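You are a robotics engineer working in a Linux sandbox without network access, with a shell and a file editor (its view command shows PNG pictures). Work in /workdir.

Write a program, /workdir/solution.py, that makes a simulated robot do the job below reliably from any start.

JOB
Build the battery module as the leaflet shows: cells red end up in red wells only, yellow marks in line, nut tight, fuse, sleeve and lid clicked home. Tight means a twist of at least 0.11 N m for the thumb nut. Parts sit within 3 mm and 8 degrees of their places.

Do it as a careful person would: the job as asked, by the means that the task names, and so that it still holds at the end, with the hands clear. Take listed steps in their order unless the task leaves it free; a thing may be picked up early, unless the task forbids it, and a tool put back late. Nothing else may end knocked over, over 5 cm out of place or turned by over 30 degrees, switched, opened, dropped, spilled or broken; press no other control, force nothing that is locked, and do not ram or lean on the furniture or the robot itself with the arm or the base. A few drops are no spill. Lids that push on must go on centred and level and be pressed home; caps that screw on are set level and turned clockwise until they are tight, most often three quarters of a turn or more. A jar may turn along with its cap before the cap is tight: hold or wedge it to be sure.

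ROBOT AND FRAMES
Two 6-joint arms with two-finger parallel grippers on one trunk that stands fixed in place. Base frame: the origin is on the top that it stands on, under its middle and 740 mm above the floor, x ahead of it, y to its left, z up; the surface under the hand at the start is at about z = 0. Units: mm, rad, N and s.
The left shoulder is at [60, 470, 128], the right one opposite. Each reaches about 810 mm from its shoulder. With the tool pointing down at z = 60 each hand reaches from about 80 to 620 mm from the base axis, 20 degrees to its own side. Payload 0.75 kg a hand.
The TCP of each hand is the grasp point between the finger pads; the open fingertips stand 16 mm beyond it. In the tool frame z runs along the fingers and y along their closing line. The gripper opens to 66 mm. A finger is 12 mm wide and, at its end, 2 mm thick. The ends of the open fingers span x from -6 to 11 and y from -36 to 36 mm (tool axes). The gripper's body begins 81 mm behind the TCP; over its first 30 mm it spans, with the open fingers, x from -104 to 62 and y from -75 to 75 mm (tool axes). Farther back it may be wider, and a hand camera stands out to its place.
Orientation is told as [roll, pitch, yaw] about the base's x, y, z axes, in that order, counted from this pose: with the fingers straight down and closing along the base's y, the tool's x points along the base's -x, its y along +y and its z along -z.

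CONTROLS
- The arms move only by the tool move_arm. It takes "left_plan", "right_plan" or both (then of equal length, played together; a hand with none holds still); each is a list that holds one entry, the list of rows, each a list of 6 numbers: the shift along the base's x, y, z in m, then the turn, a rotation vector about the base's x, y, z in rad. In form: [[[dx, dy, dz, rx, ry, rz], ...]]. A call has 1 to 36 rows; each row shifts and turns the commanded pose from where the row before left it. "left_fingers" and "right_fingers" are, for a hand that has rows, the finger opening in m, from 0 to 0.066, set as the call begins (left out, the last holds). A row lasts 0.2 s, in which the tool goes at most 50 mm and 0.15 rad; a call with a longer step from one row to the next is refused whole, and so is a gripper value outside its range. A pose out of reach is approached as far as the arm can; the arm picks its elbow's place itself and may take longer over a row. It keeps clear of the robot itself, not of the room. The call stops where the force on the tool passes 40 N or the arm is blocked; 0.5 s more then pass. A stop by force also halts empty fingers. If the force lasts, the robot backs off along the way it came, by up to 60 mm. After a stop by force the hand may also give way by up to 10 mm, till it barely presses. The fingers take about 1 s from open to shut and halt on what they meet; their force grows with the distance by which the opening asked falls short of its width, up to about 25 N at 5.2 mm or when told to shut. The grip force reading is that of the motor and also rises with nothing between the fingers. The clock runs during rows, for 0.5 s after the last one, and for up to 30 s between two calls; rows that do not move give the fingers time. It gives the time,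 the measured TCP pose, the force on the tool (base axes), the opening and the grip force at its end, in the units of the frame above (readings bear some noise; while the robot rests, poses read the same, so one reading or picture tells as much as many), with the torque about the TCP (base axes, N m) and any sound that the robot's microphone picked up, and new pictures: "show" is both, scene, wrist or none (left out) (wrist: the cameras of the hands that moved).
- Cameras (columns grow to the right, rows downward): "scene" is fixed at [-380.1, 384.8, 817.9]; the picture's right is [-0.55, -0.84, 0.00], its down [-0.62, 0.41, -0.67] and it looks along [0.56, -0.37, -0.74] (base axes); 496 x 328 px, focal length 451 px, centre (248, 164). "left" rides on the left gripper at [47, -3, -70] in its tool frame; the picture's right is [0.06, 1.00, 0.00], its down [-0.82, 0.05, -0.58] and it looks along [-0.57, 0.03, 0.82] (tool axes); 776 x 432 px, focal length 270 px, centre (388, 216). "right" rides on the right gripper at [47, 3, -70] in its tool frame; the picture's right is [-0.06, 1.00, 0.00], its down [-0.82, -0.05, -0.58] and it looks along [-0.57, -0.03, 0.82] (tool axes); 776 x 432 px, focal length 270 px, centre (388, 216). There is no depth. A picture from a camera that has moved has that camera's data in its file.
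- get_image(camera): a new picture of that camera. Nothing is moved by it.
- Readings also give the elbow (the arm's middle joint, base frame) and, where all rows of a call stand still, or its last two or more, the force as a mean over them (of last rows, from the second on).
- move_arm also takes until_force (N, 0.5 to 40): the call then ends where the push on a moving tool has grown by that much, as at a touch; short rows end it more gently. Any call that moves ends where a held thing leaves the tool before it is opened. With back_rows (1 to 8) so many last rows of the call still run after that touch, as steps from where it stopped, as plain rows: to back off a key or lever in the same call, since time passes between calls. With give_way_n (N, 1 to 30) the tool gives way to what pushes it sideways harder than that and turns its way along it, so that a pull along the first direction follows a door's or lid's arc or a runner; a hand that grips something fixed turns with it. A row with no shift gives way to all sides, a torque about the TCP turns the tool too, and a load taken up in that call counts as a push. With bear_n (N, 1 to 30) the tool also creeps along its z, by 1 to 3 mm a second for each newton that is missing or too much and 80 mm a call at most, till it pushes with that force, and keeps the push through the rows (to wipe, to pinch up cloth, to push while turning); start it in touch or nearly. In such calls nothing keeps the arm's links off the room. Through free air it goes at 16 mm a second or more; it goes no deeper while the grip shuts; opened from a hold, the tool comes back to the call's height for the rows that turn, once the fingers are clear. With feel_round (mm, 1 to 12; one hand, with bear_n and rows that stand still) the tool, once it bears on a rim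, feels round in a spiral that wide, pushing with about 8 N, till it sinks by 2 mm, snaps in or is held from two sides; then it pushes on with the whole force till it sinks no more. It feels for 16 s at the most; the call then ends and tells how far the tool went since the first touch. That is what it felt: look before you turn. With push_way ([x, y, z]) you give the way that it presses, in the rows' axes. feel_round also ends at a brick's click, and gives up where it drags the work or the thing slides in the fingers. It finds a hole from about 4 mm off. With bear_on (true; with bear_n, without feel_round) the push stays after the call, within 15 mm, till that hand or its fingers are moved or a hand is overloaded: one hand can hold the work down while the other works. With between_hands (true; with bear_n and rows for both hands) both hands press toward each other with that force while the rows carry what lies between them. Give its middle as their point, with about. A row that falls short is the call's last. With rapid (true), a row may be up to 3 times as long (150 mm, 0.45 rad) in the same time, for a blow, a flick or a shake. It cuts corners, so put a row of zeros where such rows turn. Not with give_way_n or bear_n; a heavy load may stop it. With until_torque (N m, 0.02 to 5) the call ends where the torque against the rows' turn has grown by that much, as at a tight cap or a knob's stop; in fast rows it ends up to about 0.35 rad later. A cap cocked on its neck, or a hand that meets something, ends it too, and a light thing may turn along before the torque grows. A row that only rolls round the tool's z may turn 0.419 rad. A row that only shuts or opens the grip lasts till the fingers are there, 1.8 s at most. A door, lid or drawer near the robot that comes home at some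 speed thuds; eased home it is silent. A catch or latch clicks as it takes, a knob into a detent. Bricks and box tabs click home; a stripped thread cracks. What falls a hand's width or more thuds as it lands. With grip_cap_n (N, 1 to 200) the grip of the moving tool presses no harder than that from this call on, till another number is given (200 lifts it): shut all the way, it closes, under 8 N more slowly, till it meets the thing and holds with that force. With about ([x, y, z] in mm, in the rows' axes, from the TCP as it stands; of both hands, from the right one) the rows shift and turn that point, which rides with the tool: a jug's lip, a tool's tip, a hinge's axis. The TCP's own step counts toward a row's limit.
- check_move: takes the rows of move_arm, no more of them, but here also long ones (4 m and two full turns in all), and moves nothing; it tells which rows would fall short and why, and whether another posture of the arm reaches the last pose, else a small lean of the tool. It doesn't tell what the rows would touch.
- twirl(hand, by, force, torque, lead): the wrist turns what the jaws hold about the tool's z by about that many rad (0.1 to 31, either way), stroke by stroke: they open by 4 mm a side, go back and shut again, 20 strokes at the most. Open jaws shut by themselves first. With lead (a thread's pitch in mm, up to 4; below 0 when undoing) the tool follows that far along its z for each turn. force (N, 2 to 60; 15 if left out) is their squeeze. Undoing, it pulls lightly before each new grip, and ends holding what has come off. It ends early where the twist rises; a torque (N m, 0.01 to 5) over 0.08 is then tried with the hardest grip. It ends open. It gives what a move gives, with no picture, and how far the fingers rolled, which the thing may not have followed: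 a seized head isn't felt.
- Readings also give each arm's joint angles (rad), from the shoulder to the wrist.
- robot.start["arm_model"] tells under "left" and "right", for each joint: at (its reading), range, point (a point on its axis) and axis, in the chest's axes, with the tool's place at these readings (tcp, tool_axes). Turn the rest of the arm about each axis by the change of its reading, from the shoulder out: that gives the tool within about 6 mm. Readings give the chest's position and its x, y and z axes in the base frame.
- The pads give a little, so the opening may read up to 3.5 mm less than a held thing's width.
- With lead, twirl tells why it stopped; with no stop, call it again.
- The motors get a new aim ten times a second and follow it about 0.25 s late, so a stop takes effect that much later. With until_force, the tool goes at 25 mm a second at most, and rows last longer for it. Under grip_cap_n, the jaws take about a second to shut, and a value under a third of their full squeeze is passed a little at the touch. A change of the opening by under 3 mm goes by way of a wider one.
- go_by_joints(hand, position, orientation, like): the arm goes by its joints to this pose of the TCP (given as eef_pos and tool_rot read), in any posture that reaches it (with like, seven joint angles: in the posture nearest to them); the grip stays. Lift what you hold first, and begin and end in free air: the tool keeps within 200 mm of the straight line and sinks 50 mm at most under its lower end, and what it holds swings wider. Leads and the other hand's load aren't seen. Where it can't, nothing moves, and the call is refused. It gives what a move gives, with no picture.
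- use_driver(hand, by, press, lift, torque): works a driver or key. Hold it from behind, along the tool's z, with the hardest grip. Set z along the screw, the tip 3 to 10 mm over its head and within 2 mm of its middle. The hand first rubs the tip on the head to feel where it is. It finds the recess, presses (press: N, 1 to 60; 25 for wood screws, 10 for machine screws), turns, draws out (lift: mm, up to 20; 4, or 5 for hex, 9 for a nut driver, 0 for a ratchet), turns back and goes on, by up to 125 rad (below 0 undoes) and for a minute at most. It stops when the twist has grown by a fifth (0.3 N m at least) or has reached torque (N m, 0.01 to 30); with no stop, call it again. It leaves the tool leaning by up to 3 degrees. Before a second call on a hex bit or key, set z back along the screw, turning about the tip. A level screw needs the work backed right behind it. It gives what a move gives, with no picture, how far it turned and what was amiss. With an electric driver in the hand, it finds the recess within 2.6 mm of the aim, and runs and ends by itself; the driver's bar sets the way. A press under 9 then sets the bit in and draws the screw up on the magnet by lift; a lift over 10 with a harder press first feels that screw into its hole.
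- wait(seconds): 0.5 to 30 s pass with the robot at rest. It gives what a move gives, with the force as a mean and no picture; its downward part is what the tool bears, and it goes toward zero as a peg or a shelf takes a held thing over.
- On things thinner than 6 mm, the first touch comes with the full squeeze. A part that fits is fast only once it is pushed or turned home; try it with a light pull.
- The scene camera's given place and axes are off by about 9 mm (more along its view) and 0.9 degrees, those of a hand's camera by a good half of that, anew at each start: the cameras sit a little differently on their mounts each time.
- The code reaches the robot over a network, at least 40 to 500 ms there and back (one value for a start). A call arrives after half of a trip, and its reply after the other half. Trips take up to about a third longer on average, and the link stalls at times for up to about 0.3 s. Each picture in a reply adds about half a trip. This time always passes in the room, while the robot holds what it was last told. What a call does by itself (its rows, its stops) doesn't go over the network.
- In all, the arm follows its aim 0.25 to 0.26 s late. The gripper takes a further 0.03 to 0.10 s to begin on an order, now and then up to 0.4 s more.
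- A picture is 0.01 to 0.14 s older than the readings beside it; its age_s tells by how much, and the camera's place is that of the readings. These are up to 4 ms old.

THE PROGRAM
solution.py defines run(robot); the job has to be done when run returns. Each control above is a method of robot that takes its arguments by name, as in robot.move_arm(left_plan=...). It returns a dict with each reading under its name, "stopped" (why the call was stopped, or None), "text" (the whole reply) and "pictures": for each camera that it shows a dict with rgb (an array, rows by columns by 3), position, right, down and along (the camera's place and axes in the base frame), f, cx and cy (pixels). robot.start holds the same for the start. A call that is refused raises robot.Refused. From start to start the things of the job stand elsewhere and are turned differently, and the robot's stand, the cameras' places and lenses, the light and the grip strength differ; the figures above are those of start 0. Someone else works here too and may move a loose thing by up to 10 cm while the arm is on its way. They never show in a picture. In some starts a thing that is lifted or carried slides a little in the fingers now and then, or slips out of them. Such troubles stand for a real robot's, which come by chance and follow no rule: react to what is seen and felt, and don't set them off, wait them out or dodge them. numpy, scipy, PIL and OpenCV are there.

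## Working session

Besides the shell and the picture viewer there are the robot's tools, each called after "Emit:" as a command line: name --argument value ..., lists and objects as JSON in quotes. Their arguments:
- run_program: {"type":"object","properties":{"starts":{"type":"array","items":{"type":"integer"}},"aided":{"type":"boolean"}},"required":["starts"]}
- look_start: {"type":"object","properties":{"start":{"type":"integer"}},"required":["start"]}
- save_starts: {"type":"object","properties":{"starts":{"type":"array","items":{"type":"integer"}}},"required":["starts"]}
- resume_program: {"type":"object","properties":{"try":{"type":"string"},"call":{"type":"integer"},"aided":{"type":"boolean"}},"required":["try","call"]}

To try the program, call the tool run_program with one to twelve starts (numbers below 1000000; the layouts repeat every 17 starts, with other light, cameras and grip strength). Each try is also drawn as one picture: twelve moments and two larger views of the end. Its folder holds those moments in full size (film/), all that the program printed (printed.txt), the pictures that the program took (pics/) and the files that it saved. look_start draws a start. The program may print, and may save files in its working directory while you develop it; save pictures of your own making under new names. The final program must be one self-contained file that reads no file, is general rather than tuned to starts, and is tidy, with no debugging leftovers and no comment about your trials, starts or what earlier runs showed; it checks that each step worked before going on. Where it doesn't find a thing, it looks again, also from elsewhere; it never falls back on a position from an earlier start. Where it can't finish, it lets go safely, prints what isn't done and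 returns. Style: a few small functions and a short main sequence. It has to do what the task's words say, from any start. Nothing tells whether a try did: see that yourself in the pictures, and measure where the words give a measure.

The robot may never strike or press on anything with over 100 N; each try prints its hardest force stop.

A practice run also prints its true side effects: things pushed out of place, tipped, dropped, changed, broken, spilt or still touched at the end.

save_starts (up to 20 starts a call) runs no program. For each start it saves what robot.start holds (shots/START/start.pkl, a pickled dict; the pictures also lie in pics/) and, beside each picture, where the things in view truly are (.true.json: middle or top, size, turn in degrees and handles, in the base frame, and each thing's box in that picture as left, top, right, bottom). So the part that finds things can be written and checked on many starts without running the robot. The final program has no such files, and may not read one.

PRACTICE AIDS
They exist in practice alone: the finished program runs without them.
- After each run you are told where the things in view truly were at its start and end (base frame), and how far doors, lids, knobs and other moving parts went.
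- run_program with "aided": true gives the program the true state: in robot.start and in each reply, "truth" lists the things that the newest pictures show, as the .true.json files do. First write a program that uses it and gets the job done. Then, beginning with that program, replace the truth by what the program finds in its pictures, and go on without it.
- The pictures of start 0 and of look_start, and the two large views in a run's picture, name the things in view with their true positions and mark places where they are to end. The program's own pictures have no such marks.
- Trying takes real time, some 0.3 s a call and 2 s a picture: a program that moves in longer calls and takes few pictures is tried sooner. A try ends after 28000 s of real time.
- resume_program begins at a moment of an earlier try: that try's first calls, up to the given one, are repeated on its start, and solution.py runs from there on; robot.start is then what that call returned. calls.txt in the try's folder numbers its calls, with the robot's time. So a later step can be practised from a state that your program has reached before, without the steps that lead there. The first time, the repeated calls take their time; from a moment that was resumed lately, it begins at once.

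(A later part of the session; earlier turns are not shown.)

```bash
cd /workdir && ls && wc -l src/* && cat src/90_building.py
```

```text
dev
exp
pics
runs
shots
solution.py
src
start0
tmp
  123 src/10_geometry.py
  122 src/20_solids.py
   46 src/25_shapes.py
  192 src/30_vision.py
  170 src/40_arm.py
   61 src/45_ways.py
   99 src/50_parts.py
   49 src/55_bench.py
  154 src/60_finding.py
  123 src/70_plan.py
  170 src/80_handling.py
  101 src/85_survey.py
  219 src/90_building.py
 1629 total


# ---------------------------------------------------------------- building

IN_VIEW = np.array([1.5, 1.5, 1, 6, 6, 8])
IN_MODULE = np.array([1.5, 1.5, 0.15, 2, 2, 30])
# offsets to try at a mouth: along x and y, and a turn
SEARCH = [(0, 0, 0)] * 2 + [(radius * np.cos(2.4 * k), radius * np.sin(2.4 * k), 0.025 * radius * np.sin(1.7 * k))
                            for k, radius in enumerate(np.linspace(0.5, 1.5, 8))]
PRESS, STROKE, TIGHT = 24, 2.3, 0.17


def observer(bench, arm, step):
    return bench.other(arm) if step.kind is SLEEVE else arm


def sight_module(bench, view, host=None, spread=IN_MODULE):
    """Finds the jig in the view, and then the host on it; what is built on them moves along."""
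    for part in filter(None, (bench.built[0], host)):
        before = part.pose
        if part.kind is JIG:
            part.pose = bench.jig
        sight(bench, view, part, IN_VIEW if part.kind is JIG else spread)
        for rider in bench.built[bench.built.index(part) + 1:]:
            rider.pose = part.pose @ inv(before) @ rider.pose


def watch(bench, arm):
    """Brings the arm's camera to where it sees the whole module from the side, with the sleeve's label."""
    cost, toward = effort(bench, bench.room(), arm, 66), heading((bench.jig - arm.shoulder)[:, 3])
    poses = [shift(*bench.jig[:2, 3]) @ turn_z(toward + aside * arm.side) @ shift(-distance, 0, 190) @ pointing(0, lean)
             for aside in (0.2, 0.4, 0, 0.6, -0.3) for distance in (215, 190) for lean in (0.95, 0.8)]
    travel(bench, arm, min(poses, key=lambda pose: cost(pose) + 5 * -pose[2, 2] + 3 * (pose[0, 2] < 0.1)), opening=66)


def take_aim(bench, arm, step, spread=IN_MODULE):
    """Looks at the held part and its place; gives the tool's point at which the part's lower end is there."""
    host, view = bench.host(step), observer(bench, arm, step).look()
    if not sight_load(bench, arm, view):
        raise Trouble(f'the {step.kind.name} is not seen in the fingers')
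    sight_module(bench, view, host, spread)
    lower_end = 2 * step.kind.middle * UP * (step.place[2, 2] < 0)
    return arm.tool[:3, 3] + carry(host.pose @ step.place, lower_end) - carry(arm.load.pose, lower_end)


def above(bench, arm, step, height, turn=0.0):
    """The tool's pose that has the held part so high above the mouth of its place."""
    return shift(z=step.entry + height) @ bench.host(step).pose @ step.place @ turn_z(turn) @ inv(arm.held)


def line_up(bench, arm, step, offset, turn):
    """Brings the held part square above the mouth of its place; gives the tool's point at the seat."""
    height = max((arm.tool - above(bench, arm, step, 0))[2, 3] - 4, 17)
    for _ in range(3):
        goal = above(bench, arm, step, height, turn)
        if arm.tool[:, 2] @ goal[:, 2] < np.cos(0.35):
            raise Trouble(f'the {step.kind.name} has swung round in the fingers')
        arm.follow(arm.line(arm.tool, goal, 5))
        seat = take_aim(bench, arm, step)
        if norm(between(arm.tool, above(bench, arm, step, height, turn))[3:]) < 0.035:
            break
    glide(arm, seat + offset + (step.entry + 6) * UP, 2.5 + height / 10)
    return take_aim(bench, arm, step, IN_MODULE / 4) + offset


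def press(arm):
    """Pushes the held part down till it clicks, without levering at the module, and takes the push off again."""
    clicks, force = arm.clicks, 0
    while arm.clicks == clicks and force < PRESS:
        arm.bear(2)
        force += 2
    arm.bear(-force)


def lower(arm, step, seat, stop):
    """Lowers the held part to stop mm above its seat, or presses it till it clicks; tells whether it got there."""
    def level():
        return arm.tool[2, 3] - seat[2]

    clicks = arm.clicks
    glide(arm, seat + (step.entry - 4) * UP, 2.5, force=TOUCH + 4 * step.clicks)
    if level() < step.entry - 1.5 and arm.clicks == clicks:
        if step.kind is BOARD:
            glide(arm, seat + 3 * UP)
            if level() > 5:
                arm.wiggle(0.09)
        if step.clicks:
            glide(arm, seat + 2 * UP, 2.5, 0.5)
            if arm.clicks == clicks:
                press(arm)
        else:
            glide(arm, seat + stop * UP, *((7, 0.5) if step.kind is SLEEVE else (5, 0)), TOUCH + 4)
    return arm.clicks > clicks if step.clicks else level() < max(stop, 0) + 3.8


def insert(bench, arm, step, stop=-4.0):
    """Brings the held part into its place; where it catches, it is raised and tried a little to the side."""
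    for x, y, turn in SEARCH:
        offset = np.array([x, y, 0]) * (2 if step.kind.middle > 30 else 1)
        if lower(arm, step, line_up(bench, arm, step, offset, turn), stop):
            return
        arm.push((8 + arm.upthrust / 2) * UP)
    raise Trouble(f'the {step.kind.name} does not go home')


def is_tight(arm, friction):
    """Bears down on the nut, turns on in small steps and tells whether the twist rises well above what is asked."""
    glide(arm, arm.tool[:3, 3] - 3 * UP, 2, 0, TOUCH - 2)
    twists = []
    while len(twists) < 10 and arm.q[5] < 2.75:
        twists.append(arm.roll(inverse(arm.aim)[5] + 0.05) - friction)
        if sum(twists[-3:]) > 3 * TIGHT:
            return True
    return False


def wind_back(arm, point):
    """Takes a new hold on the nut with the tool at the point; gives the friction of the wrist as it turns back."""
    arm.grip(36)
    arm.steer(14 * UP, pace=7)
    friction = -arm.roll(-STROKE)
    if arm.tool[2, 2] > -np.cos(0.025):
        arm.anchor()
        arm.follow(arm.line(arm.tool, shift(*point + 14 * UP) @ pointing(heading(-arm.tool[:, 0])), 5))
    glide(arm, point, 5)
    arm.grip(0)
    return friction


def tighten(arm, point):
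    """Screws the held nut down in strokes, lets go of it and tells whether it is tight."""
    frictions, tight = [], False
    ease(arm, 7)
    for _ in range(14):
        arm.roll(STROKE, until_torque=0.1)
        if arm.opening < 15:
            break
        tight = bool(frictions) and arm.q[5] < STROKE - 0.1 and is_tight(arm, np.mean(frictions))
        if tight:
            arm.roll(arm.q[5] - 0.14)
            break
        frictions.append(wind_back(arm, point))
    let_go(arm)
    return tight


def bring_in(bench, arm, step):
    lift(bench, arm)
    travel(bench, arm, above(bench, arm, step, approach(step) - step.entry))
    if step.kind is SLEEVE:
        watch(bench, bench.other(arm))
        take_aim(bench, arm, SLEEVE_OVER_STACK)
        insert(bench, arm, SLEEVE_OVER_STACK, 36)
    take_aim(bench, arm, step)
    hand = carry(above(bench, arm, step, -step.entry), hand_points(arm.opening + 7))
    drop = bench.room(arm.load).overlap(hand, HAND_MARGINS) if step.kind is CELL else 0
    insert(bench, arm, step, drop if drop > 0 else -4)


def build_in(bench, plan):
    """Brings the held part to its place, fastens it and makes sure that it stays there."""
    arm, part, host = plan.arm, plan.part, bench.host(plan.step)
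    step = plan.step._replace(place=inv(host.pose) @ plan.goal)
    if part.kind is not NUT or not part.covers(plan.goal[:3, 3]):
        bring_in(bench, arm, step)
    if part.kind is NUT:
        done = tighten(arm, carry(host.pose @ step.place, (TIP + 7) * UP))
        part.pose = host.pose @ step.place @ shift(z=-THREAD)
    else:
        let_go(arm)
        view = observer(bench, arm, step).look()
        sight_module(bench, view)
        part.pose = host.pose @ step.place
        done = step.clicks or shows(bench, view, part) > -0.05
    bench.loose.remove(part)
    if not done:
        raise Trouble(f'the {part.kind.name} does not stay at its place')
    bench.built.append(part)


def carry_out(bench, plan):
    with bench.attempting(plan.part.pose @ plan.grip.pose, plan.goal @ plan.grip.pose):
        take_hold(bench, plan)
        if plan.step:
            build_in(bench, plan)
        else:
            lift(bench, plan.arm)
            put_down(bench, plan.arm, plan.goal)


def do_step(bench, step):
    count, last = len(bench.built), None
    for attempt in range(12):
        try:
            free_hands(bench)
            if bench.missing(step.kind) > 0:
                look_again(bench, step, attempt)
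            if len(bench.built) == count:
                carry_out(bench, choose(bench, step))
        except Trouble as trouble:
            last = trouble
        if len(bench.built) > count:
            return
    raise last or Trouble(f'the {step.kind.name} cannot be brought to its place')


def run(robot):
    bench = Bench(robot)
    try:
        survey(bench, find_bearings(bench))
        for step in STEPS:
            do_step(bench, step)
    except Trouble as trouble:
        left = [step.kind.name for step in STEPS[max(len(bench.built) - 2, 0):]]
        print(f'Not built in: {", ".join(left)} ({trouble}).')
    for arm in bench.arms:
        with contextlib.suppress(Trouble):
            free_hands(bench)
            park(bench, arm)
```

```bash
cd /workdir && cat src/40_arm.py src/80_handling.py
```

```text
# ---------------------------------------------------------------- the arms

def camera_pose(picture):
    pose = shift(*picture['position'])
    pose[:3, :3] = Rotation.from_matrix(np.c_[picture['right'], picture['down'], picture['along']]).as_matrix()
    return pose


class Arm:
    """One arm. It keeps the commanded pose (aim), the joints' slack, the errors of its readings,
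    the part in its fingers (load) and that part's pose in the tool's frame (held)."""

    # camera mount, joint zeros and stand, in mm and mrad
    ERROR_SPREAD = np.array([5, 5, 10, 12, 12, 12, 40, 40, 40, 40, 40, 40, 30, 30, 3, 15, 15])

    def __init__(self, robot, hand):
        self.robot, self.hand, self.side = robot, hand, 1 if hand == 'left' else -1
        self.shoulder, self.home = shift(60, 470 * self.side, 128), shift(300, 450 * self.side, 250) @ pointing(0, 0.3)
        self.sightings, self.clicks, self.slack = [], 0, np.zeros(6)
        self.load = self.held = None
        self.read(robot.start)
        self.given_mount = inv(self.shoulder @ forward(self.q)) @ camera_pose(robot.start['pictures'][hand])
        self.assume(np.zeros(17))
        self.aim = shift(*forward(self.q - sag(self.q))[:3, 3]) @ pointing(0)

    def assume(self, errors):
        self.errors, self.zeros = errors, errors[6:12] / 1000
        self.mount = nudge(self.given_mount, errors[:6] * MILLI)
        self.stand = nudge(self.shoulder, np.r_[errors[12:], 0] * MILLI)

    def tool_at(self, q):
        return self.stand @ forward(q + self.zeros)

    def joints_for(self, pose):
        return inverse(inv(self.stand) @ pose) - self.zeros

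    def joints_near(self, pose):
        """The joint angles that bring the tool as near to the pose as their ranges allow."""
        return np.clip(inverse(inv(self.stand) @ pose, JOINT_LOW[2] + self.zeros[2] - CRANK - 0.05) - self.zeros,
                       JOINT_LOW - 0.05, JOINT_HIGH + 0.05)

    @property
    def tool(self):
        return self.tool_at(self.q)

    @property
    def levers(self):
        """How the tool shifts along x, y and z as each joint turns."""
        return np.array([(self.tool_at(self.q + each / 1000) - self.tool)[:3, 3] for each in np.eye(6)]).T * 1000

    def note(self, view, fit, of_fingers=False):
        """Keeps a sighting of the foot, or of the own fingers, for the calibration."""
        doubt = 0.25 * inv(fit.information) + np.diag((MILLI * [0.3, 0.3, 0.3, 2, 2, 2]) ** 2)
        self.sightings.append((None if of_fingers else view.q, inv(view.camera) @ fit.pose,
                               np.linalg.cholesky(inv(doubt)).T))

    def calibrate(self, foot):
        def misses(errors):
            self.assume(errors)
            return np.concatenate([errors / self.ERROR_SPREAD] + [
                weight @ between(np.eye(4) if q is None else inv(self.tool_at(q)) @ foot, self.mount @ seen)
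                for q, seen, weight in self.sightings])

        self.assume(least_squares(misses, self.errors, loss='soft_l1', f_scale=2, ftol=1e-4,
                                  x_scale=self.ERROR_SPREAD).x)

    def listen(self, reply):
        self.clicks += any(sound in str(reply.get('heard')) for sound in ('snap', 'click'))
        return reply

    def read(self, reply):
        self.reply, self.opening = self.listen(reply), reply[f'{self.hand}_gripper_width']
        pose = shift(*reply[f'{self.hand}_eef_pos'])
        pose[:3, :3] = Rotation.from_euler('xyz', reply[f'{self.hand}_tool_rot']).as_matrix()
        self.q = inverse(inv(self.shoulder) @ pose @ pointing(0))
        force, torque = np.array(reply[f'{self.hand}_wrist_force']), np.array(reply[f'{self.hand}_ft_torque'])
        self.twist = pose[:3, 2] @ torque
        # reckoned from the shoulder's torque alone, the upward force is spared the other joints' friction
        lever, axis = (pose - self.shoulder)[:3, 3], turn_z(self.q[0])[:3, 1]
        self.upthrust = (np.cross(lever, force) + 1000 * torque) @ axis / (np.cross(lever, UP) @ axis)

    def send(self, aims, opening=None, **options):
        """Leads the commanded pose through the aims, in rows that are short enough."""
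        rows, aim_before, q_before = [], inverse(self.aim), self.q
        for aim in aims:
            step = aim[:3, 3] - self.aim[:3, 3]
            turn = Rotation.from_matrix(aim[:3, :3] @ self.aim[:3, :3].T).as_rotvec()
            count = int(max(norm(step) / 48, norm(turn) / 0.145)) + 1
            step = np.round(step / count, 1)
            rows += [[*(step / 1000).tolist(), *(turn / count).tolist()]] * count
            self.aim = shift(*(self.aim[:3, 3] + count * step - aim[:3, 3])) @ aim
        if opening is not None:
            options[f'{self.hand}_fingers'] = float(np.clip(opening, 0, 66)) / 1000
        for first in range(0, len(rows), 36):
            self.read(self.robot.move_arm(**{f'{self.hand}_plan': [rows[first:first + 36]]}, **options))
            short = [key for key in self.reply if 'out of reach' in key]
            if self.reply['stopped'] or short:
                self.aim, self.slack = forward(self.q - sag(self.q)), np.zeros(6)
                raise Trouble(self.reply['stopped'] or short[0])
        asked, went = inverse(self.aim) - aim_before, self.q - q_before
        self.slack = np.where((np.abs(went) > 1e-3) & (asked * went > 0), np.sign(went) * FRICTION_BAND,
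                              np.clip(self.slack + asked - went, -FRICTION_BAND, FRICTION_BAND))

    def follow(self, path, **options):
        """Goes through the joint angles of the path, aiming off by the sag and the friction."""
        aims, slack = [], self.slack
        for before, q in zip([self.q, *path], path):
            slack = np.clip(slack + 3 * (q - before), -FRICTION_BAND, FRICTION_BAND)
            aims.append(forward(q - sag(q) + 0.8 * slack))
        self.send(aims + aims[-1:], **options)

    def line(self, start, end, pace=30):
        """Joint angles along a straight way of the tool."""
        step = between(start, end)
        count = int(max(norm(step[:3]), 300 * norm(step[3:])) / pace) + 1
        return [self.joints_near(nudge(start, step * (k + 1) / count)) for k in range(count)]

    def swing(self, start, end):
        """Joint angles along an even turn of all joints."""
        probes = [self.tool_at(q) for q in np.linspace(start, end, 6)]
        steps = [between(*pair) for pair in zip(probes, probes[1:])]
        count = int(5 * max(max(norm(step[:3]) / 36, norm(step[3:]) / 0.12) for step in steps)) + 1
        return list(np.linspace(start, end, count + 1)[1:])

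    def push(self, step, pace=4, **options):
        """Shifts the commanded pose, and leaves the tool to follow as far as it can."""
        step = (forward(self.joints_for(shift(*step) @ self.tool)) - forward(self.q))[:3, 3]
        count = int(norm(step) / pace) + 1
        aims = [shift(*(step * (k + 1) / count)) @ self.aim for k in range(count)]
        self.send(aims + aims[-1:], **options)

    def steer(self, wanted, **options):
        """Shifts the tool a little, aiming so much farther as the joints' slack will swallow."""
        tool, levers, step = self.tool, self.levers, np.array(wanted, float)
        rates = np.array([self.joints_for(shift(*axis) @ tool) - self.q for axis in np.eye(3)]).T
        for _ in range(60):
            wound = self.slack + rates @ step
            step += 0.6 * (wanted - levers @ (wound - np.clip(wound, -FRICTION_BAND, FRICTION_BAND)))
        self.push(step, **options)

    def bear(self, force):
        """Winds the joints up so that the tool pushes harder by that force, straight down and not sideways."""
        self.send([forward(inverse(self.aim) - force * self.levers[2] / STIFFNESS)] * 2)

    def roll(self, angle, **options):
        """Turns the last joint alone, to the angle or till it is stopped; gives the torque against a clockwise turn."""
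        *others, start = inverse(self.aim)
        angles = np.linspace(start, angle, int(abs(angle - start) / 0.14) + 2)[1:]
        with contextlib.suppress(Trouble):
            self.send([forward([*others, each]) for each in (*angles, angle, angle)], **options)
        return self.twist

    def wiggle(self, angle):
        """Turns the load to and fro about its own upright."""
        frame = shift(*(self.aim - forward(self.q))[:3, 3]) @ forward(self.q) @ self.held
        self.send([frame @ turn_z(angle * np.sin(phase)) @ inv(frame) @ self.aim for phase in around(24)[::-1]])

    def anchor(self):
        """Reckons the commanded pose afresh from where the tool hangs in free air."""
        self.aim = forward(self.q - sag(self.q) + 0.8 * self.slack)

    def grip(self, opening, **options):
        self.send([self.aim] * 2, opening, **options)

    def look(self):
        picture = self.listen(self.robot.get_image(camera=self.hand))['pictures'][self.hand]
        self.q = inverse(inv(self.shoulder) @ camera_pose(picture) @ inv(self.given_mount))
        return View(self, picture)



# ---------------------------------------------------------------- handling

# how far off a pose may be, in mm and mrad
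ON_TABLE = np.array([6, 6, 3, 20, 20, 150])
PROPPED_UP = np.array([6, 6, 6, 150, 150, 150])
IN_HAND = np.array([2, 2, 2, 60, 60, 100])
SLIDING = np.array([6, 0, 11, 0, 200, 0])
SWINGING = np.array([6, 0, 11, 0, 1100, 0])
ANY_TURN = np.array([0, 0, 0, 0, 0, 1600])
TOUCH, SHOWN = 7.5, 0.35


def travel(bench, arm, goal, **options):
    """Brings the tool to the goal, clear of all things."""
    nearest, leeway_near = arm.tool_at(arm.joints_near(goal)), [7, 7, 7, 0.05, 0.05, 0.05]
    if norm(between(goal, nearest) / leeway_near) > 7:
        raise Trouble('a pose is out of reach')
    body = hand_points(max(arm.opening, options.get('opening', 0)))
    if arm.load:
        body = np.vstack([body, carry(arm.held, edges_of(arm.load.kind.shape, 1e3 * UP)[0][::4])])
    arm.follow(bench.room(arm.load).route(arm, goal, body), **options)
    if arm.upthrust > 2 * TOUCH:
        raise Trouble('the hand has met something')
    if norm(between(arm.tool, nearest) / leeway_near) > 1:
        arm.anchor()
        arm.follow(arm.line(arm.tool, goal))


def park(bench, arm):
    if arm.tool[1, 3] * arm.side < 400 or arm.tool[2, 3] < 220:
        travel(bench, arm, arm.home)


def glide(arm, point, pace=3.0, steering=0.75, force=TOUCH):
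    """Goes down to the point, keeping above it, till the tool is there, is borne or a part clicks."""
    clicks = arm.clicks
    for _ in range(80):
        miss = point - arm.tool[:3, 3]
        if miss[2] > -0.7 or arm.upthrust > force or arm.clicks > clicks:
            break
        step = np.r_[steering * np.clip(miss[:2], -4, 4), max(miss[2], -pace)]
        arm.steer(step) if steering else arm.push(step)


def sight(bench, view, part, spread, moves=None, screens=()):
    """Corrects the part's pose by a picture, and tells which share of its edges the picture shows."""
    if moves is None:
        turning = not part.spins and part.kind is not SLEEVE
        moves = scatter(shift(*part.middle), 2 * spread * [1, 1, 0, 0, 0, turning], 600)
    others = bench.near(part) + list(screens)
    fit = seek_shape(view, part.kind.shape, part.pose, leeway(part.kind, part.pose, spread), moves, others)
    if fit.share > SHOWN:
        part.pose = fit.pose
    return fit.share


def shows(bench, view, part):
    """How plainly the view shows the part just there, and no higher; below zero where it speaks against that."""
    others = bench.near(part)
    return min(view.favours(part.solids, others), 0.15 - view.favours(placed(part.solids, shift(z=10)), others + part.solids))


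def sight_load(bench, arm, view):
    """Finds how the part sits in the fingers, in which it may have slid, and tells whether it is seen.

    Only the other arm can see the sleeve.
    """
    part, screens = arm.load, placed(fingers(arm.opening), arm.tool)
    if arm.opening < 1.2:
        raise Trouble(f'the {part.kind.name} has slipped out')
    part.pose, size = arm.tool @ arm.held, min(part.kind.middle / 15, 1)
    if part.kind is SLEEVE and view.arm is arm:
        return False
    for reach in (SLIDING, SWINGING):
        slides = shift(z=-6 * size) @ scatter(arm.tool @ shift(z=10), reach * np.repeat([size, 1], 3), 3000)
        share = sight(bench, view, part, IN_HAND, slides, screens)
        if share > SHOWN:
            break
    if part.kind is SLEEVE:
        turn_to_label([view], part)
        sight(bench, view, part, IN_HAND, slides[:3], screens)
    arm.held = inv(arm.tool) @ part.pose
    return share > SHOWN - 0.07


def recognise(bench, arm, part):
    """Makes sure by a close look that the part is there and the right way round; else forgets it."""
    view, spread = arm.look(), PROPPED_UP if part.kind is BOARD or 0.1 < abs(part.pose[2, 2]) < 0.99 else ON_TABLE
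    share = sight(bench, view, part, spread, screens=part.holder)
    if part.kind is LID:
        share = sight(bench, view, part, spread, scatter(part.pose, ANY_TURN, 90))
    twin = Part(part.kind, part.pose @ (overturned(70) if part.kind is CELL else turn_z(np.pi)))
    bench.loose.remove(part)
    if part.kind.name in (CELL.name, PLATE.name) and sight(bench, view, twin, spread / 3, screens=part.holder) > max(share, 0.5):
        bench.loose.append(twin)
        raise Trouble(f'the {part.kind.name} is the other way round')
    if share < part.kind.proof:
        bench.loose += find_parts(bench, [view], part.kind, False)
        raise Trouble(f'the {part.kind.name} is not where it was')
    bench.loose.append(part)


def take_hold(bench, plan):
    arm, grip, part = plan.arm, plan.grip, plan.part
    park(bench, bench.other(arm))
    travel(bench, arm, shift(z=45) @ part.pose @ grip.pose, opening=max(grip.opening, 50))
    recognise(bench, arm, part)
    if crowding(bench.room(part), part.pose @ grip.pose, grip.opening - 4, 12) == np.inf:
        raise Trouble(f'the {part.kind.name} is too close to something')
    arm.follow(arm.line(arm.tool, shift(z=22) @ part.pose @ grip.pose, 10), opening=grip.opening)
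    sight(bench, arm.look(), part, ON_TABLE / 2, screens=part.holder)
    overlap = bench.room(part).overlap(carry(part.pose @ grip.pose, hand_points(grip.opening)), HAND_MARGINS)
    glide(arm, (part.pose @ grip.pose)[:3, 3] + np.clip(overlap, 0, part.kind.middle / 7) * UP, 8)
    arm.grip(0)
    if abs(arm.opening + 1.2 - grip.width) > (1.6 if part.kind is SLEEVE and arm.opening < 2 else 4):
        arm.grip(grip.opening)
        raise Trouble(f'the {part.kind.name} is not in the fingers')
    unsquared = [1, 0, 1, 0, 1, part.kind is PLATE]
    arm.load, arm.held = part, inv(nudge(grip.pose, between(part.pose @ grip.pose, arm.tool) * unsquared))


def lift(bench, arm):
    arm.steer(25 * UP)
    sight_load(bench, arm, arm.look())


def ease(arm, force):
    """Lessens the tool's push on what bears it to that force."""
    for _ in range(20):
        if arm.upthrust > force:
            arm.push(max(2, arm.upthrust / 3.5) * UP)


def let_go(arm):
    """Takes the push off the held part, opens the fingers and draws them up."""
    ease(arm, 5)
    arm.load.pose, arm.load = arm.tool @ arm.held, None
    arm.grip(arm.opening + 7.5)
    arm.steer(25 * UP, pace=8)
    arm.push(25 * UP, 15, opening=66)


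def put_down(bench, arm, rest):
    travel(bench, arm, shift(z=35) @ rest @ inv(arm.held))
    sight_load(bench, arm, arm.look())
    arm.follow(arm.line(arm.tool, shift(z=12) @ rest @ inv(arm.held), 6))
    glide(arm, (rest @ inv(arm.held))[:3, 3] - 8 * UP, 2.5, 0.5)
    let_go(arm)


def free_hands(bench):
    """Puts down what the hands still hold after a trouble, and forgets what they have lost."""
    for arm in bench.arms:
        if arm.load:
            arm.grip(0)
        if arm.load and arm.opening < 1.2:
            bench.loose.remove(arm.load)
            arm.load = None
        if arm.load:
            lift(bench, arm)
            room = bench.room(arm.load)
            cost = effort(bench, room, arm, arm.opening + 7.5)
            poses = [rest @ turn for lying in (False, True) for rest in rests(bench, room, arm.load, lying)
                     for turn in arm.load.kind.turns if not lying or len(arm.load.kind.postures) > 1]
            rest = min(poses, key=lambda pose: cost(pose @ inv(arm.held)) + 5 * (abs(pose[2, 2]) < 0.5))
            with bench.attempting(rest @ inv(arm.held)):
                park(bench, bench.other(arm))
                put_down(bench, arm, rest)
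```

```bash
cd /workdir && cat src/50_parts.py src/25_shapes.py src/55_bench.py src/70_plan.py
```

```text
# ---------------------------------------------------------------- the parts and the leaflet's steps

Grip = collections.namedtuple('Grip', 'pose width opening')
# proof: the share of its edges that a picture has to show before a part is believed to be there
Kind = collections.namedtuple('Kind', 'name shape paint proof middle radius postures turns grips')
Step = collections.namedtuple('Step', 'kind host place entry clicks')


class Part:
    def __init__(self, kind, pose):
        self.kind, self.pose = kind, pose

    @property
    def solids(self):
        return placed(self.kind.shape, self.pose)

    @property
    def middle(self):
        return carry(self.pose, self.kind.middle * UP)

    @property
    def spins(self):
        """Whether a turn about the upright leaves it the same."""
        return len(self.kind.turns) > 4 and abs(self.pose[2, 2]) > 0.9

    @property
    def holder(self):
        """A screen for the end of a standing cell that may be in a socket of the cell board."""
        return [Rod('finger', -9, 24, 45, self.middle[:2])] if self.kind is CELL and self.spins else []

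    def covers(self, point):
        x, y, z = carry(inv(self.pose), point)
        return np.hypot(x, y) < self.kind.radius + 3 and abs(z - self.kind.middle) < self.kind.middle + 3


def solids_near(parts, point):
    """The solids of those parts that may hide the point or stand behind it."""
    return [solid for part in parts if norm((part.middle - point)[:2]) < 70 + 2 * part.kind.radius
            for solid in part.solids]


def overturned(height):
    return shift(z=height) @ turn_x(np.pi)


def turns(count, height=None):
    """The poses in which a part is the same as before: turned and, with its height given, overturned."""
    return [turn_z(angle) @ end for angle in around(count) for end in ends(height)]


def ends(height):
    return [np.eye(4)] + ([overturned(height)] if height else [])


def grips(point, depth, width, spare, yaws, leans, height=None):
    """Holds on a point of a part, with the fingertips so deep beyond it; yaws and leans in degrees."""
    return [Grip(end @ shift(*point) @ pointing(*np.radians(angles)) @ shift(z=depth - TIP), width, width + spare)
            for angles in itertools.product(yaws, leans) for end in ends(height)]


def tilted(tilts, rolls=(0,)):
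    return [turn_z(yaw) @ turn_y(np.radians(tilt)) @ turn_z(np.radians(roll))
            for yaw, tilt, roll in itertools.product(around(12), tilts, rolls)]


# ways in which a part may rest, each with the mrad by which it may be tilted further
UPRIGHT, EITHER_END, TURNED = ([np.eye(4)], 15), (ends(1), 15), (tilted([0]), 15)
LYING, PROPPED, ASLANT = (tilted([90]), 15), (tilted([0]), 250), (tilted([25, 65, 115, 155]), 250)

ANY_YAW, LEANS, ANY_LEAN = range(0, 360, 15), (0, 15, -15, 30, -30, 45), (0, 15, -15, 30, -30, 45, -45, 60, -60, 85, -85)
JIG = Kind('jig', JIG_SHAPE, 'steel', 0.4, 14, 50, [], turns(1), [])
FOOT = Kind('foot', FOOT_SHAPE, 'red', 0.4, 20, 43, [], turns(1), [])
CELL = Kind('cell', CELL_SHAPE, 'teal', 0.4, 35, 11, [EITHER_END, LYING], turns(24),
            grips((0, 0, 62), 8, 21, 16, ANY_YAW, ANY_LEAN, 70))
PLATE = Kind('link plate', PLATE_SHAPE, 'white', 0.5, 12, 38, [TURNED], turns(1), grips((0, 0, 25), 7, 14, 14, (0, 180), LEANS))
PILLAR = Kind('pillar', PILLAR_SHAPE, 'brass', 0.6, 8, 6, [UPRIGHT, LYING], turns(24, 16),
              grips((0, 0, 11), 6, 12, 14, ANY_YAW, ANY_LEAN, 16))
BOARD = Kind('control board', BOARD_SHAPE, 'green', 0.3, 8, 32, [PROPPED], turns(1), grips((0, 0, 5), 4, 55, 11, (90, 270), LEANS))
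NUT = Kind('thumb nut', NUT_SHAPE, 'black', 0.65, 13, 12, [UPRIGHT, (tilted([75, 180]), 100)], turns(24),
           grips((0, 0, 14), 4, 25, 14, ANY_YAW, ANY_LEAN + (135, -135)))
FUSE = Kind('fuse', FUSE_SHAPE, 'pink', 0.5, 12, 7, [TURNED, (tilted([90], (0, 90)), 15)], turns(2),
            grips((0, 0, 19), 7, 12, 16, (0, 180), ANY_LEAN) + grips((0, 0, 19), 7, 14, 14, (90, 270), ANY_LEAN))
SLEEVE = Kind('sleeve', SLEEVE_SHAPE, 'black', 0.4, 67, 43, [TURNED, LYING], turns(1),
              [grip._replace(pose=turn @ grip.pose) for turn in turns(24)
               for grip in grips((0, 41.5, 125), 10, 3, 16, (0, 180), LEANS)])
LID = Kind('lid', LID_SHAPE, 'slate', 0.5, 9, 43, [TURNED], turns(2), grips((0, 0, 11), 5, 8, 14, (90, 270), LEANS[:4]))

STEPS = [*[Step(CELL, FOOT, shift(x, y, 25) @ (np.eye(4) if paint == 'red' else overturned(70)), 28, False)
           for x, y, paint in WELLS],
         Step(PLATE, FOOT, shift(z=85), 10, False),
         *[Step(PILLAR, PLATE, shift(*pin, 14), 27, False) for pin in PINS],
         Step(BOARD, PLATE, shift(z=30), 20, False),
         Step(NUT, BOARD, shift(z=8 + THREAD), 6, False),
         Step(FUSE, BOARD, shift(0, SOCKET, 8), 7, True),
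         Step(SLEEVE, FOOT, shift(z=26), 7, True),
         Step(LID, SLEEVE, shift(z=128), 7, True)]
SLEEVE_OVER_STACK = Step(SLEEVE, PLATE, shift(z=-59), 97, False)


# ---------------------------------------------------------------- shapes of the things

def label_strip(paint, low, high):
    return [Block(paint, low, high, [(-43.4 * np.cos(angle), -43.4 * np.sin(angle)) for angle in half])
            for half in (np.linspace(-0.7, 0, 4), np.linspace(0, 0.7, 4))]


def fingers(opening):
    finger = Block('finger', -60, 12.8, [(-27, 7.6), (26.5, 7.6), (23.4, 37.3), (-27, 37.3)], (0, opening / 2),
                   [(-0.5, 0), (9.6, 0), (9.4, 1.8), (-0.5, 1.8)])
    return [finger] + placed([finger], np.diag([1.0, -1, 1, 1]))


WELLS = [(0.0, 0.0, 'red')] + [(24.7 * np.cos(angle), 24.7 * np.sin(angle), paint)
                               for paint, first in (('red', np.pi / 6), ('white', np.pi / 2))
                               for angle in first + around(3)]
PINS = [(-22, 0), (22, 0)]
SOCKET, THREAD = -27, 6
BOARD_OUTLINE = [(27.5, 26), (10, 37), (-10, 37), (-27.5, 26), (-27.5, -26), (-10, -37), (10, -37), (27.5, -26)]
CHIPS = [(-19, 14, 8, 6), (-8, 24, 6, 8), (8, 24, 10, 10), (19, 14, 8, 6), (-19, -14, 4, 8), (19, -14, 4, 8)]

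JIG_SHAPE = [Block('grey steel', 0, 8, oblong(120, 130)), Block('blue', 8, 17.8, oblong(8.1, 23.8), (48, 0)),
             *[Block('blue', 8, 17.8, oblong(23.8, 8.1), (0, y)) for y in (-48, 48)],
             *[Block('blue', 8, 17.8, oblong(10.1, 8.2), (-49, y)) for y in (-9.7, 9.7)]]
FOOT_SHAPE = [Rod('black', 8, 26, 43), Rod('black', 26, 32.5, 39), Block('yellow', 8, 24, oblong(8.2, 10.2), (-47, 0)),
              *[Rod(paint, 29, 53, 12.5, (x, y), bore=10.95) for x, y, paint in WELLS]]
CELL_SHAPE = [Rod('teal', 0.8, 68.7, 10.68), Rod('red teal', 60.4, 68.8, 10.7), Rod('teal red', 68, 69.9, 9.7),
              Rod('steel', 69, 70, 4.2), Rod('teal steel', 0, 2, 8.9)]
PLATE_SHAPE = [Rod('white', 10, 14, 38.3), Rod('white', 14, 30, 7), Rod('steel', 30, 50, 2.8),
               Block('yellow', 14, 14.2, oblong(6.8, 11.8), (-33.4, 0)),
               *[Rod('brass', 14, 41, 2.3, pin) for pin in PINS],
               *[Block('grey', 14, 14.2, oblong(32, 10), (0, y)) for y in (-20, 20)]]
PILLAR_SHAPE = [Rod('brass', 0, 16, 5.95)]
BOARD_SHAPE = [Block('black', 0, 6.4, BOARD_OUTLINE), Block('green', 6.4, 8, BOARD_OUTLINE),
               *[Block('black', 8, 8.5, oblong(length, width), (x, y)) for x, y, length, width in CHIPS],
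               *[Rod('dark', 7, 8.01, 3.05, hole) for hole in PINS + [(0, 0)]],
               *[Block('white', 8, 15, oblong(2.5, 17.6), (x, SOCKET)) for x in (-8.55, 8.55)],
               *[Block('white', 8, 15, oblong(19.6, 2.5), (0, SOCKET + y)) for y in (-7.55, 7.55)]]
NUT_SHAPE = [Rod('brass', 0, 8.5, 6.9), Rod('black', 8.5, 20, 12.35), Rod('dark', -0.01, 20.01, 3.1)]
FUSE_SHAPE = [Block('pink', 0, 24, oblong(13.7, 11.75)), Block('white', 23, 24.05, oblong(11.4, 9.35))]
SLEEVE_SHAPE = [Rod('black', 0, 136.2, 43.2, bore=40), Rod('dark', 0, 0.1, 40),
                *label_strip('white', 54.8, 95.6), *label_strip('blue', 95.6, 106.1)]
LID_SHAPE = [Rod('slate', 0, 7, 38.4), Rod('slate', 7, 9, 43), Rod('slate', 9, 15, 41.1),
             Block('slate bar', 14, 15.05, oblong(8, 67))]


# ---------------------------------------------------------------- what is known of the bench

def own_body():
    """A height map of the robot's post and the bases of its arms."""
    heights = np.zeros(MAP_SIZE, np.float32)
    stamp(heights, [Rod('black', 0, 110, 48), Rod('black', 0, 250, 34), Rod('black', 0, 600, 34, (-40, 0))])
    for y in (-470, 470):
        stamp(heights, [Rod('black', 0, height, radius, (60, y)) for height, radius in ((12, 100), (120, 89), (150, 62))])
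    return heights


class Bench:
    """The arms, the loose and the built parts, maps of the table, and the tool poses of failed attempts."""

    def __init__(self, robot):
        self.arms = [Arm(robot, 'left'), Arm(robot, 'right')]
        self.loose, self.built, self.failed = [], [], []
        self.fixed, self.table, self.bare, self.jig = own_body(), None, None, None

    def other(self, arm):
        return self.arms[arm is self.arms[0]]

    def room(self, without=None):
        """What the hand has to keep clear of while it handles a part; the table is no higher than that part is seen."""
        heights = self.fixed.copy()
        for part in self.loose + self.built:
            if part is not without:
                stamp(heights, part.solids)
        if without:
            heights[heights == 0] = min(edges_of(without.solids, 1e5 * UP)[0][:, 2].min(), 0)
        return Room(heights)

    @contextlib.contextmanager
    def attempting(self, *poses):
        """If what is done with these tool poses fails, they are shunned from then on."""
        self.failed += poses
        yield
        del self.failed[-len(poses):]

    def near(self, part):
        return solids_near([other for other in self.loose + self.built if other is not part], part.middle)

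    def host(self, step):
        return next(part for part in self.built if part.kind is step.host)

    def missing(self, kind):
        """How many parts of the kind are neither built in nor found."""
        return sum(step.kind is kind for step in STEPS) - sum(part.kind is kind for part in self.built + self.loose)


# ---------------------------------------------------------------- choosing a hold

Plan = collections.namedtuple('Plan', 'cost part arm grip goal step')
NO_PLAN, DETOUR = Plan(np.inf, *[None] * 5), 3.5


def cheapest(plans):
    return min(plans, key=lambda plan: plan.cost, default=NO_PLAN)


def strain(arm, pose, rise):
    """A cost for the arm's posture at the pose and above it; endless where it cannot get there."""
    if pose[2, 2] > -0.2 or abs(pose[2, 1]) > 0.55:
        return np.inf
    low, high = arm.joints_for(pose), arm.joints_for(shift(z=rise) @ pose)
    spare = np.min([low - JOINT_LOW, high - JOINT_LOW, JOINT_HIGH - low, JOINT_HIGH - high], axis=0)
    if spare.min() < 0:
        return np.inf
    return 6 * np.maximum(0.35 - spare, 0).sum() + 0.7 * abs(low[3]) + 0.15 * abs(low[5]) + 5 * (1 + pose[2, 2])


def crowding(room, pose, opening, leeway_up):
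    """A cost for how near the hand comes to other things; endless where staying that much higher would not clear them."""
    points = carry(pose, hand_points(opening))
    overlap = max(room.overlap(points, HAND_MARGINS), 0)
    if overlap > leeway_up:
        return np.inf
    return overlap / 4 + np.clip(room.overlap(points + overlap * UP, HAND_MARGINS + 1), 0, 12) / 4


def awkwardness(room, kind, pose):
    """A cost for building a part in with the tool leaning, or with the camera looking across something."""
    if kind is NUT and pose[2, 2] > -0.99:
        return np.inf
    return 8 * (pose[2, 0] + 0.1) ** 2 + (room.overlap(carry(pose, [(24, -4, 0), (24, 4, 0)]), 0) > -10)


def approach(step):
    """From how high above its seat a part is brought in; a cell has to clear its neighbours, the sleeve the stack."""
    return 84 if step.kind is CELL else 142 if step.kind is SLEEVE else step.entry + 24


def effort(bench, room, arm, opening, step=None):
    """The function that gives the whole cost of having the tool at a pose, on the table or for a step."""
    rise, leeway_up = (0.8 * approach(step), 20 if step.kind is CELL else 1.5) if step else (45, 5)
    failed, known = np.reshape(bench.failed, (-1, 4, 4)), {}

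    def cost(pose):
        key = np.rint(pose * 500 + 0.123).astype(int).tobytes()
        if key not in known:
            known[key] = strain(arm, pose, rise) + (awkwardness(room, step.kind, pose) if step else 0)
            if known[key] < np.inf:
                letdowns = (norm((failed - pose) * [100, 100, 100, 1], axis=(1, 2)) < 60).sum()
                known[key] += crowding(room, pose, opening, leeway_up) + 0.7 * letdowns ** 2
        return known[key]

    return cost


def best_transfer(bench, room, part, goal, step=None, limit=np.inf):
    """The easiest way to bring a part to the goal in one hold, if one costs less than the limit."""
    best, holds = NO_PLAN, part.kind.grips
    for arm, (width, opening) in itertools.product(bench.arms, {grip[1:] for grip in holds}):
        taking, leaving = effort(bench, room, arm, opening), effort(bench, room, arm, width + 6, step)
        for grip in holds:
            cost = taking(part.pose @ grip.pose) if grip[1:] == (width, opening) else np.inf
            for turn in part.kind.turns if cost < limit else ():
                total = cost + 1.5 * leaving(goal @ turn @ grip.pose)
                if total < limit:
                    best, limit = Plan(total, part, arm, grip, goal @ turn, step), total
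    return best


def rests(bench, room, part, lying=False, away_from=None):
    """Poses in which the part can be put down on bare table, at spots that are handy for the arms."""
    free = cv2.erode(bench.bare & (room.heights[0] < 2), disc(24 + (part.kind.middle if lying else part.kind.radius)))
    handy = -norm(MAP_SPOTS - bench.jig[:2, 3], axis=2) - 0.5 * norm(MAP_SPOTS - part.middle[:2], axis=2)
    handy[(free == 0) | (away_from is not None and norm(MAP_SPOTS - away_from[:2], axis=2) < 170)] = -FAR
    stances = ([shift(z=part.kind.radius) @ rest @ shift(z=-part.kind.middle) for rest in LYING[0][::2]] if lying
               else ends(70) if part.kind is CELL else turns(12)[:max(12 // len(part.kind.turns), 1)])
    for _ in range(10):
        _, best, _, cell = cv2.minMaxLoc(handy)
        if best > -FAR:
            yield from (shift(*MAP_SPOTS[cell[::-1]]) @ stance for stance in stances)
        cv2.circle(handy, cell, 70 // MAP_STEP, -FAR, -1)


def best_relay(bench, part, goal, step, limit=np.inf, lying=False):
    """The easiest way to put the part down where another hold can bring it to the goal."""
    best, room = NO_PLAN, bench.room(part)
    for rest in rests(bench, room, part, lying):
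        onward = best_transfer(bench, room, Part(part.kind, rest), goal, step, limit - DETOUR).cost + DETOUR
        plan = best_transfer(bench, room, part, rest, None, 2 * (limit - onward)) if onward < limit else NO_PLAN
        if plan.arm:
            best = plan._replace(cost=onward + plan.cost / 2)
            limit = best.cost
    return best


def rearrangements(bench, part):
    """Ways to help a part that cannot be stood up as it is: to lay it down otherwise, or to move what is near it."""
    for stand in itertools.islice(rests(bench, bench.room(part), part), 2):
        yield best_relay(bench, part, stand, None, lying=True)
    for other in sorted(bench.loose, key=lambda other: norm((other.middle - part.middle)[:2]) - 2 * other.middle[2]):
        if other is not part and norm((other.middle - part.middle)[:2]) < 160:
            room = bench.room(other)
            yield cheapest(best_transfer(bench, room, other, rest) for rest in rests(bench, room, other, False, part.middle))


def choose(bench, step):
    """What to do next for a step: to build a part in, or first to put something down elsewhere."""
    goal, parts = bench.host(step).pose @ step.place, [part for part in bench.loose if part.kind is step.kind]
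    best = cheapest(best_transfer(bench, bench.room(part), part, goal, step) for part in parts)
    for part in parts:
        if best.cost > DETOUR + 3:
            best = cheapest([best, best_relay(bench, part, goal, step, best.cost - 2)])
    for plan in itertools.chain([best], *(rearrangements(bench, part) for part in parts)):
        if plan.arm:
            return plan
    bench.loose = [part for part in bench.loose if part not in parts]
    raise Trouble(f'no {step.kind.name} can be taken')
```

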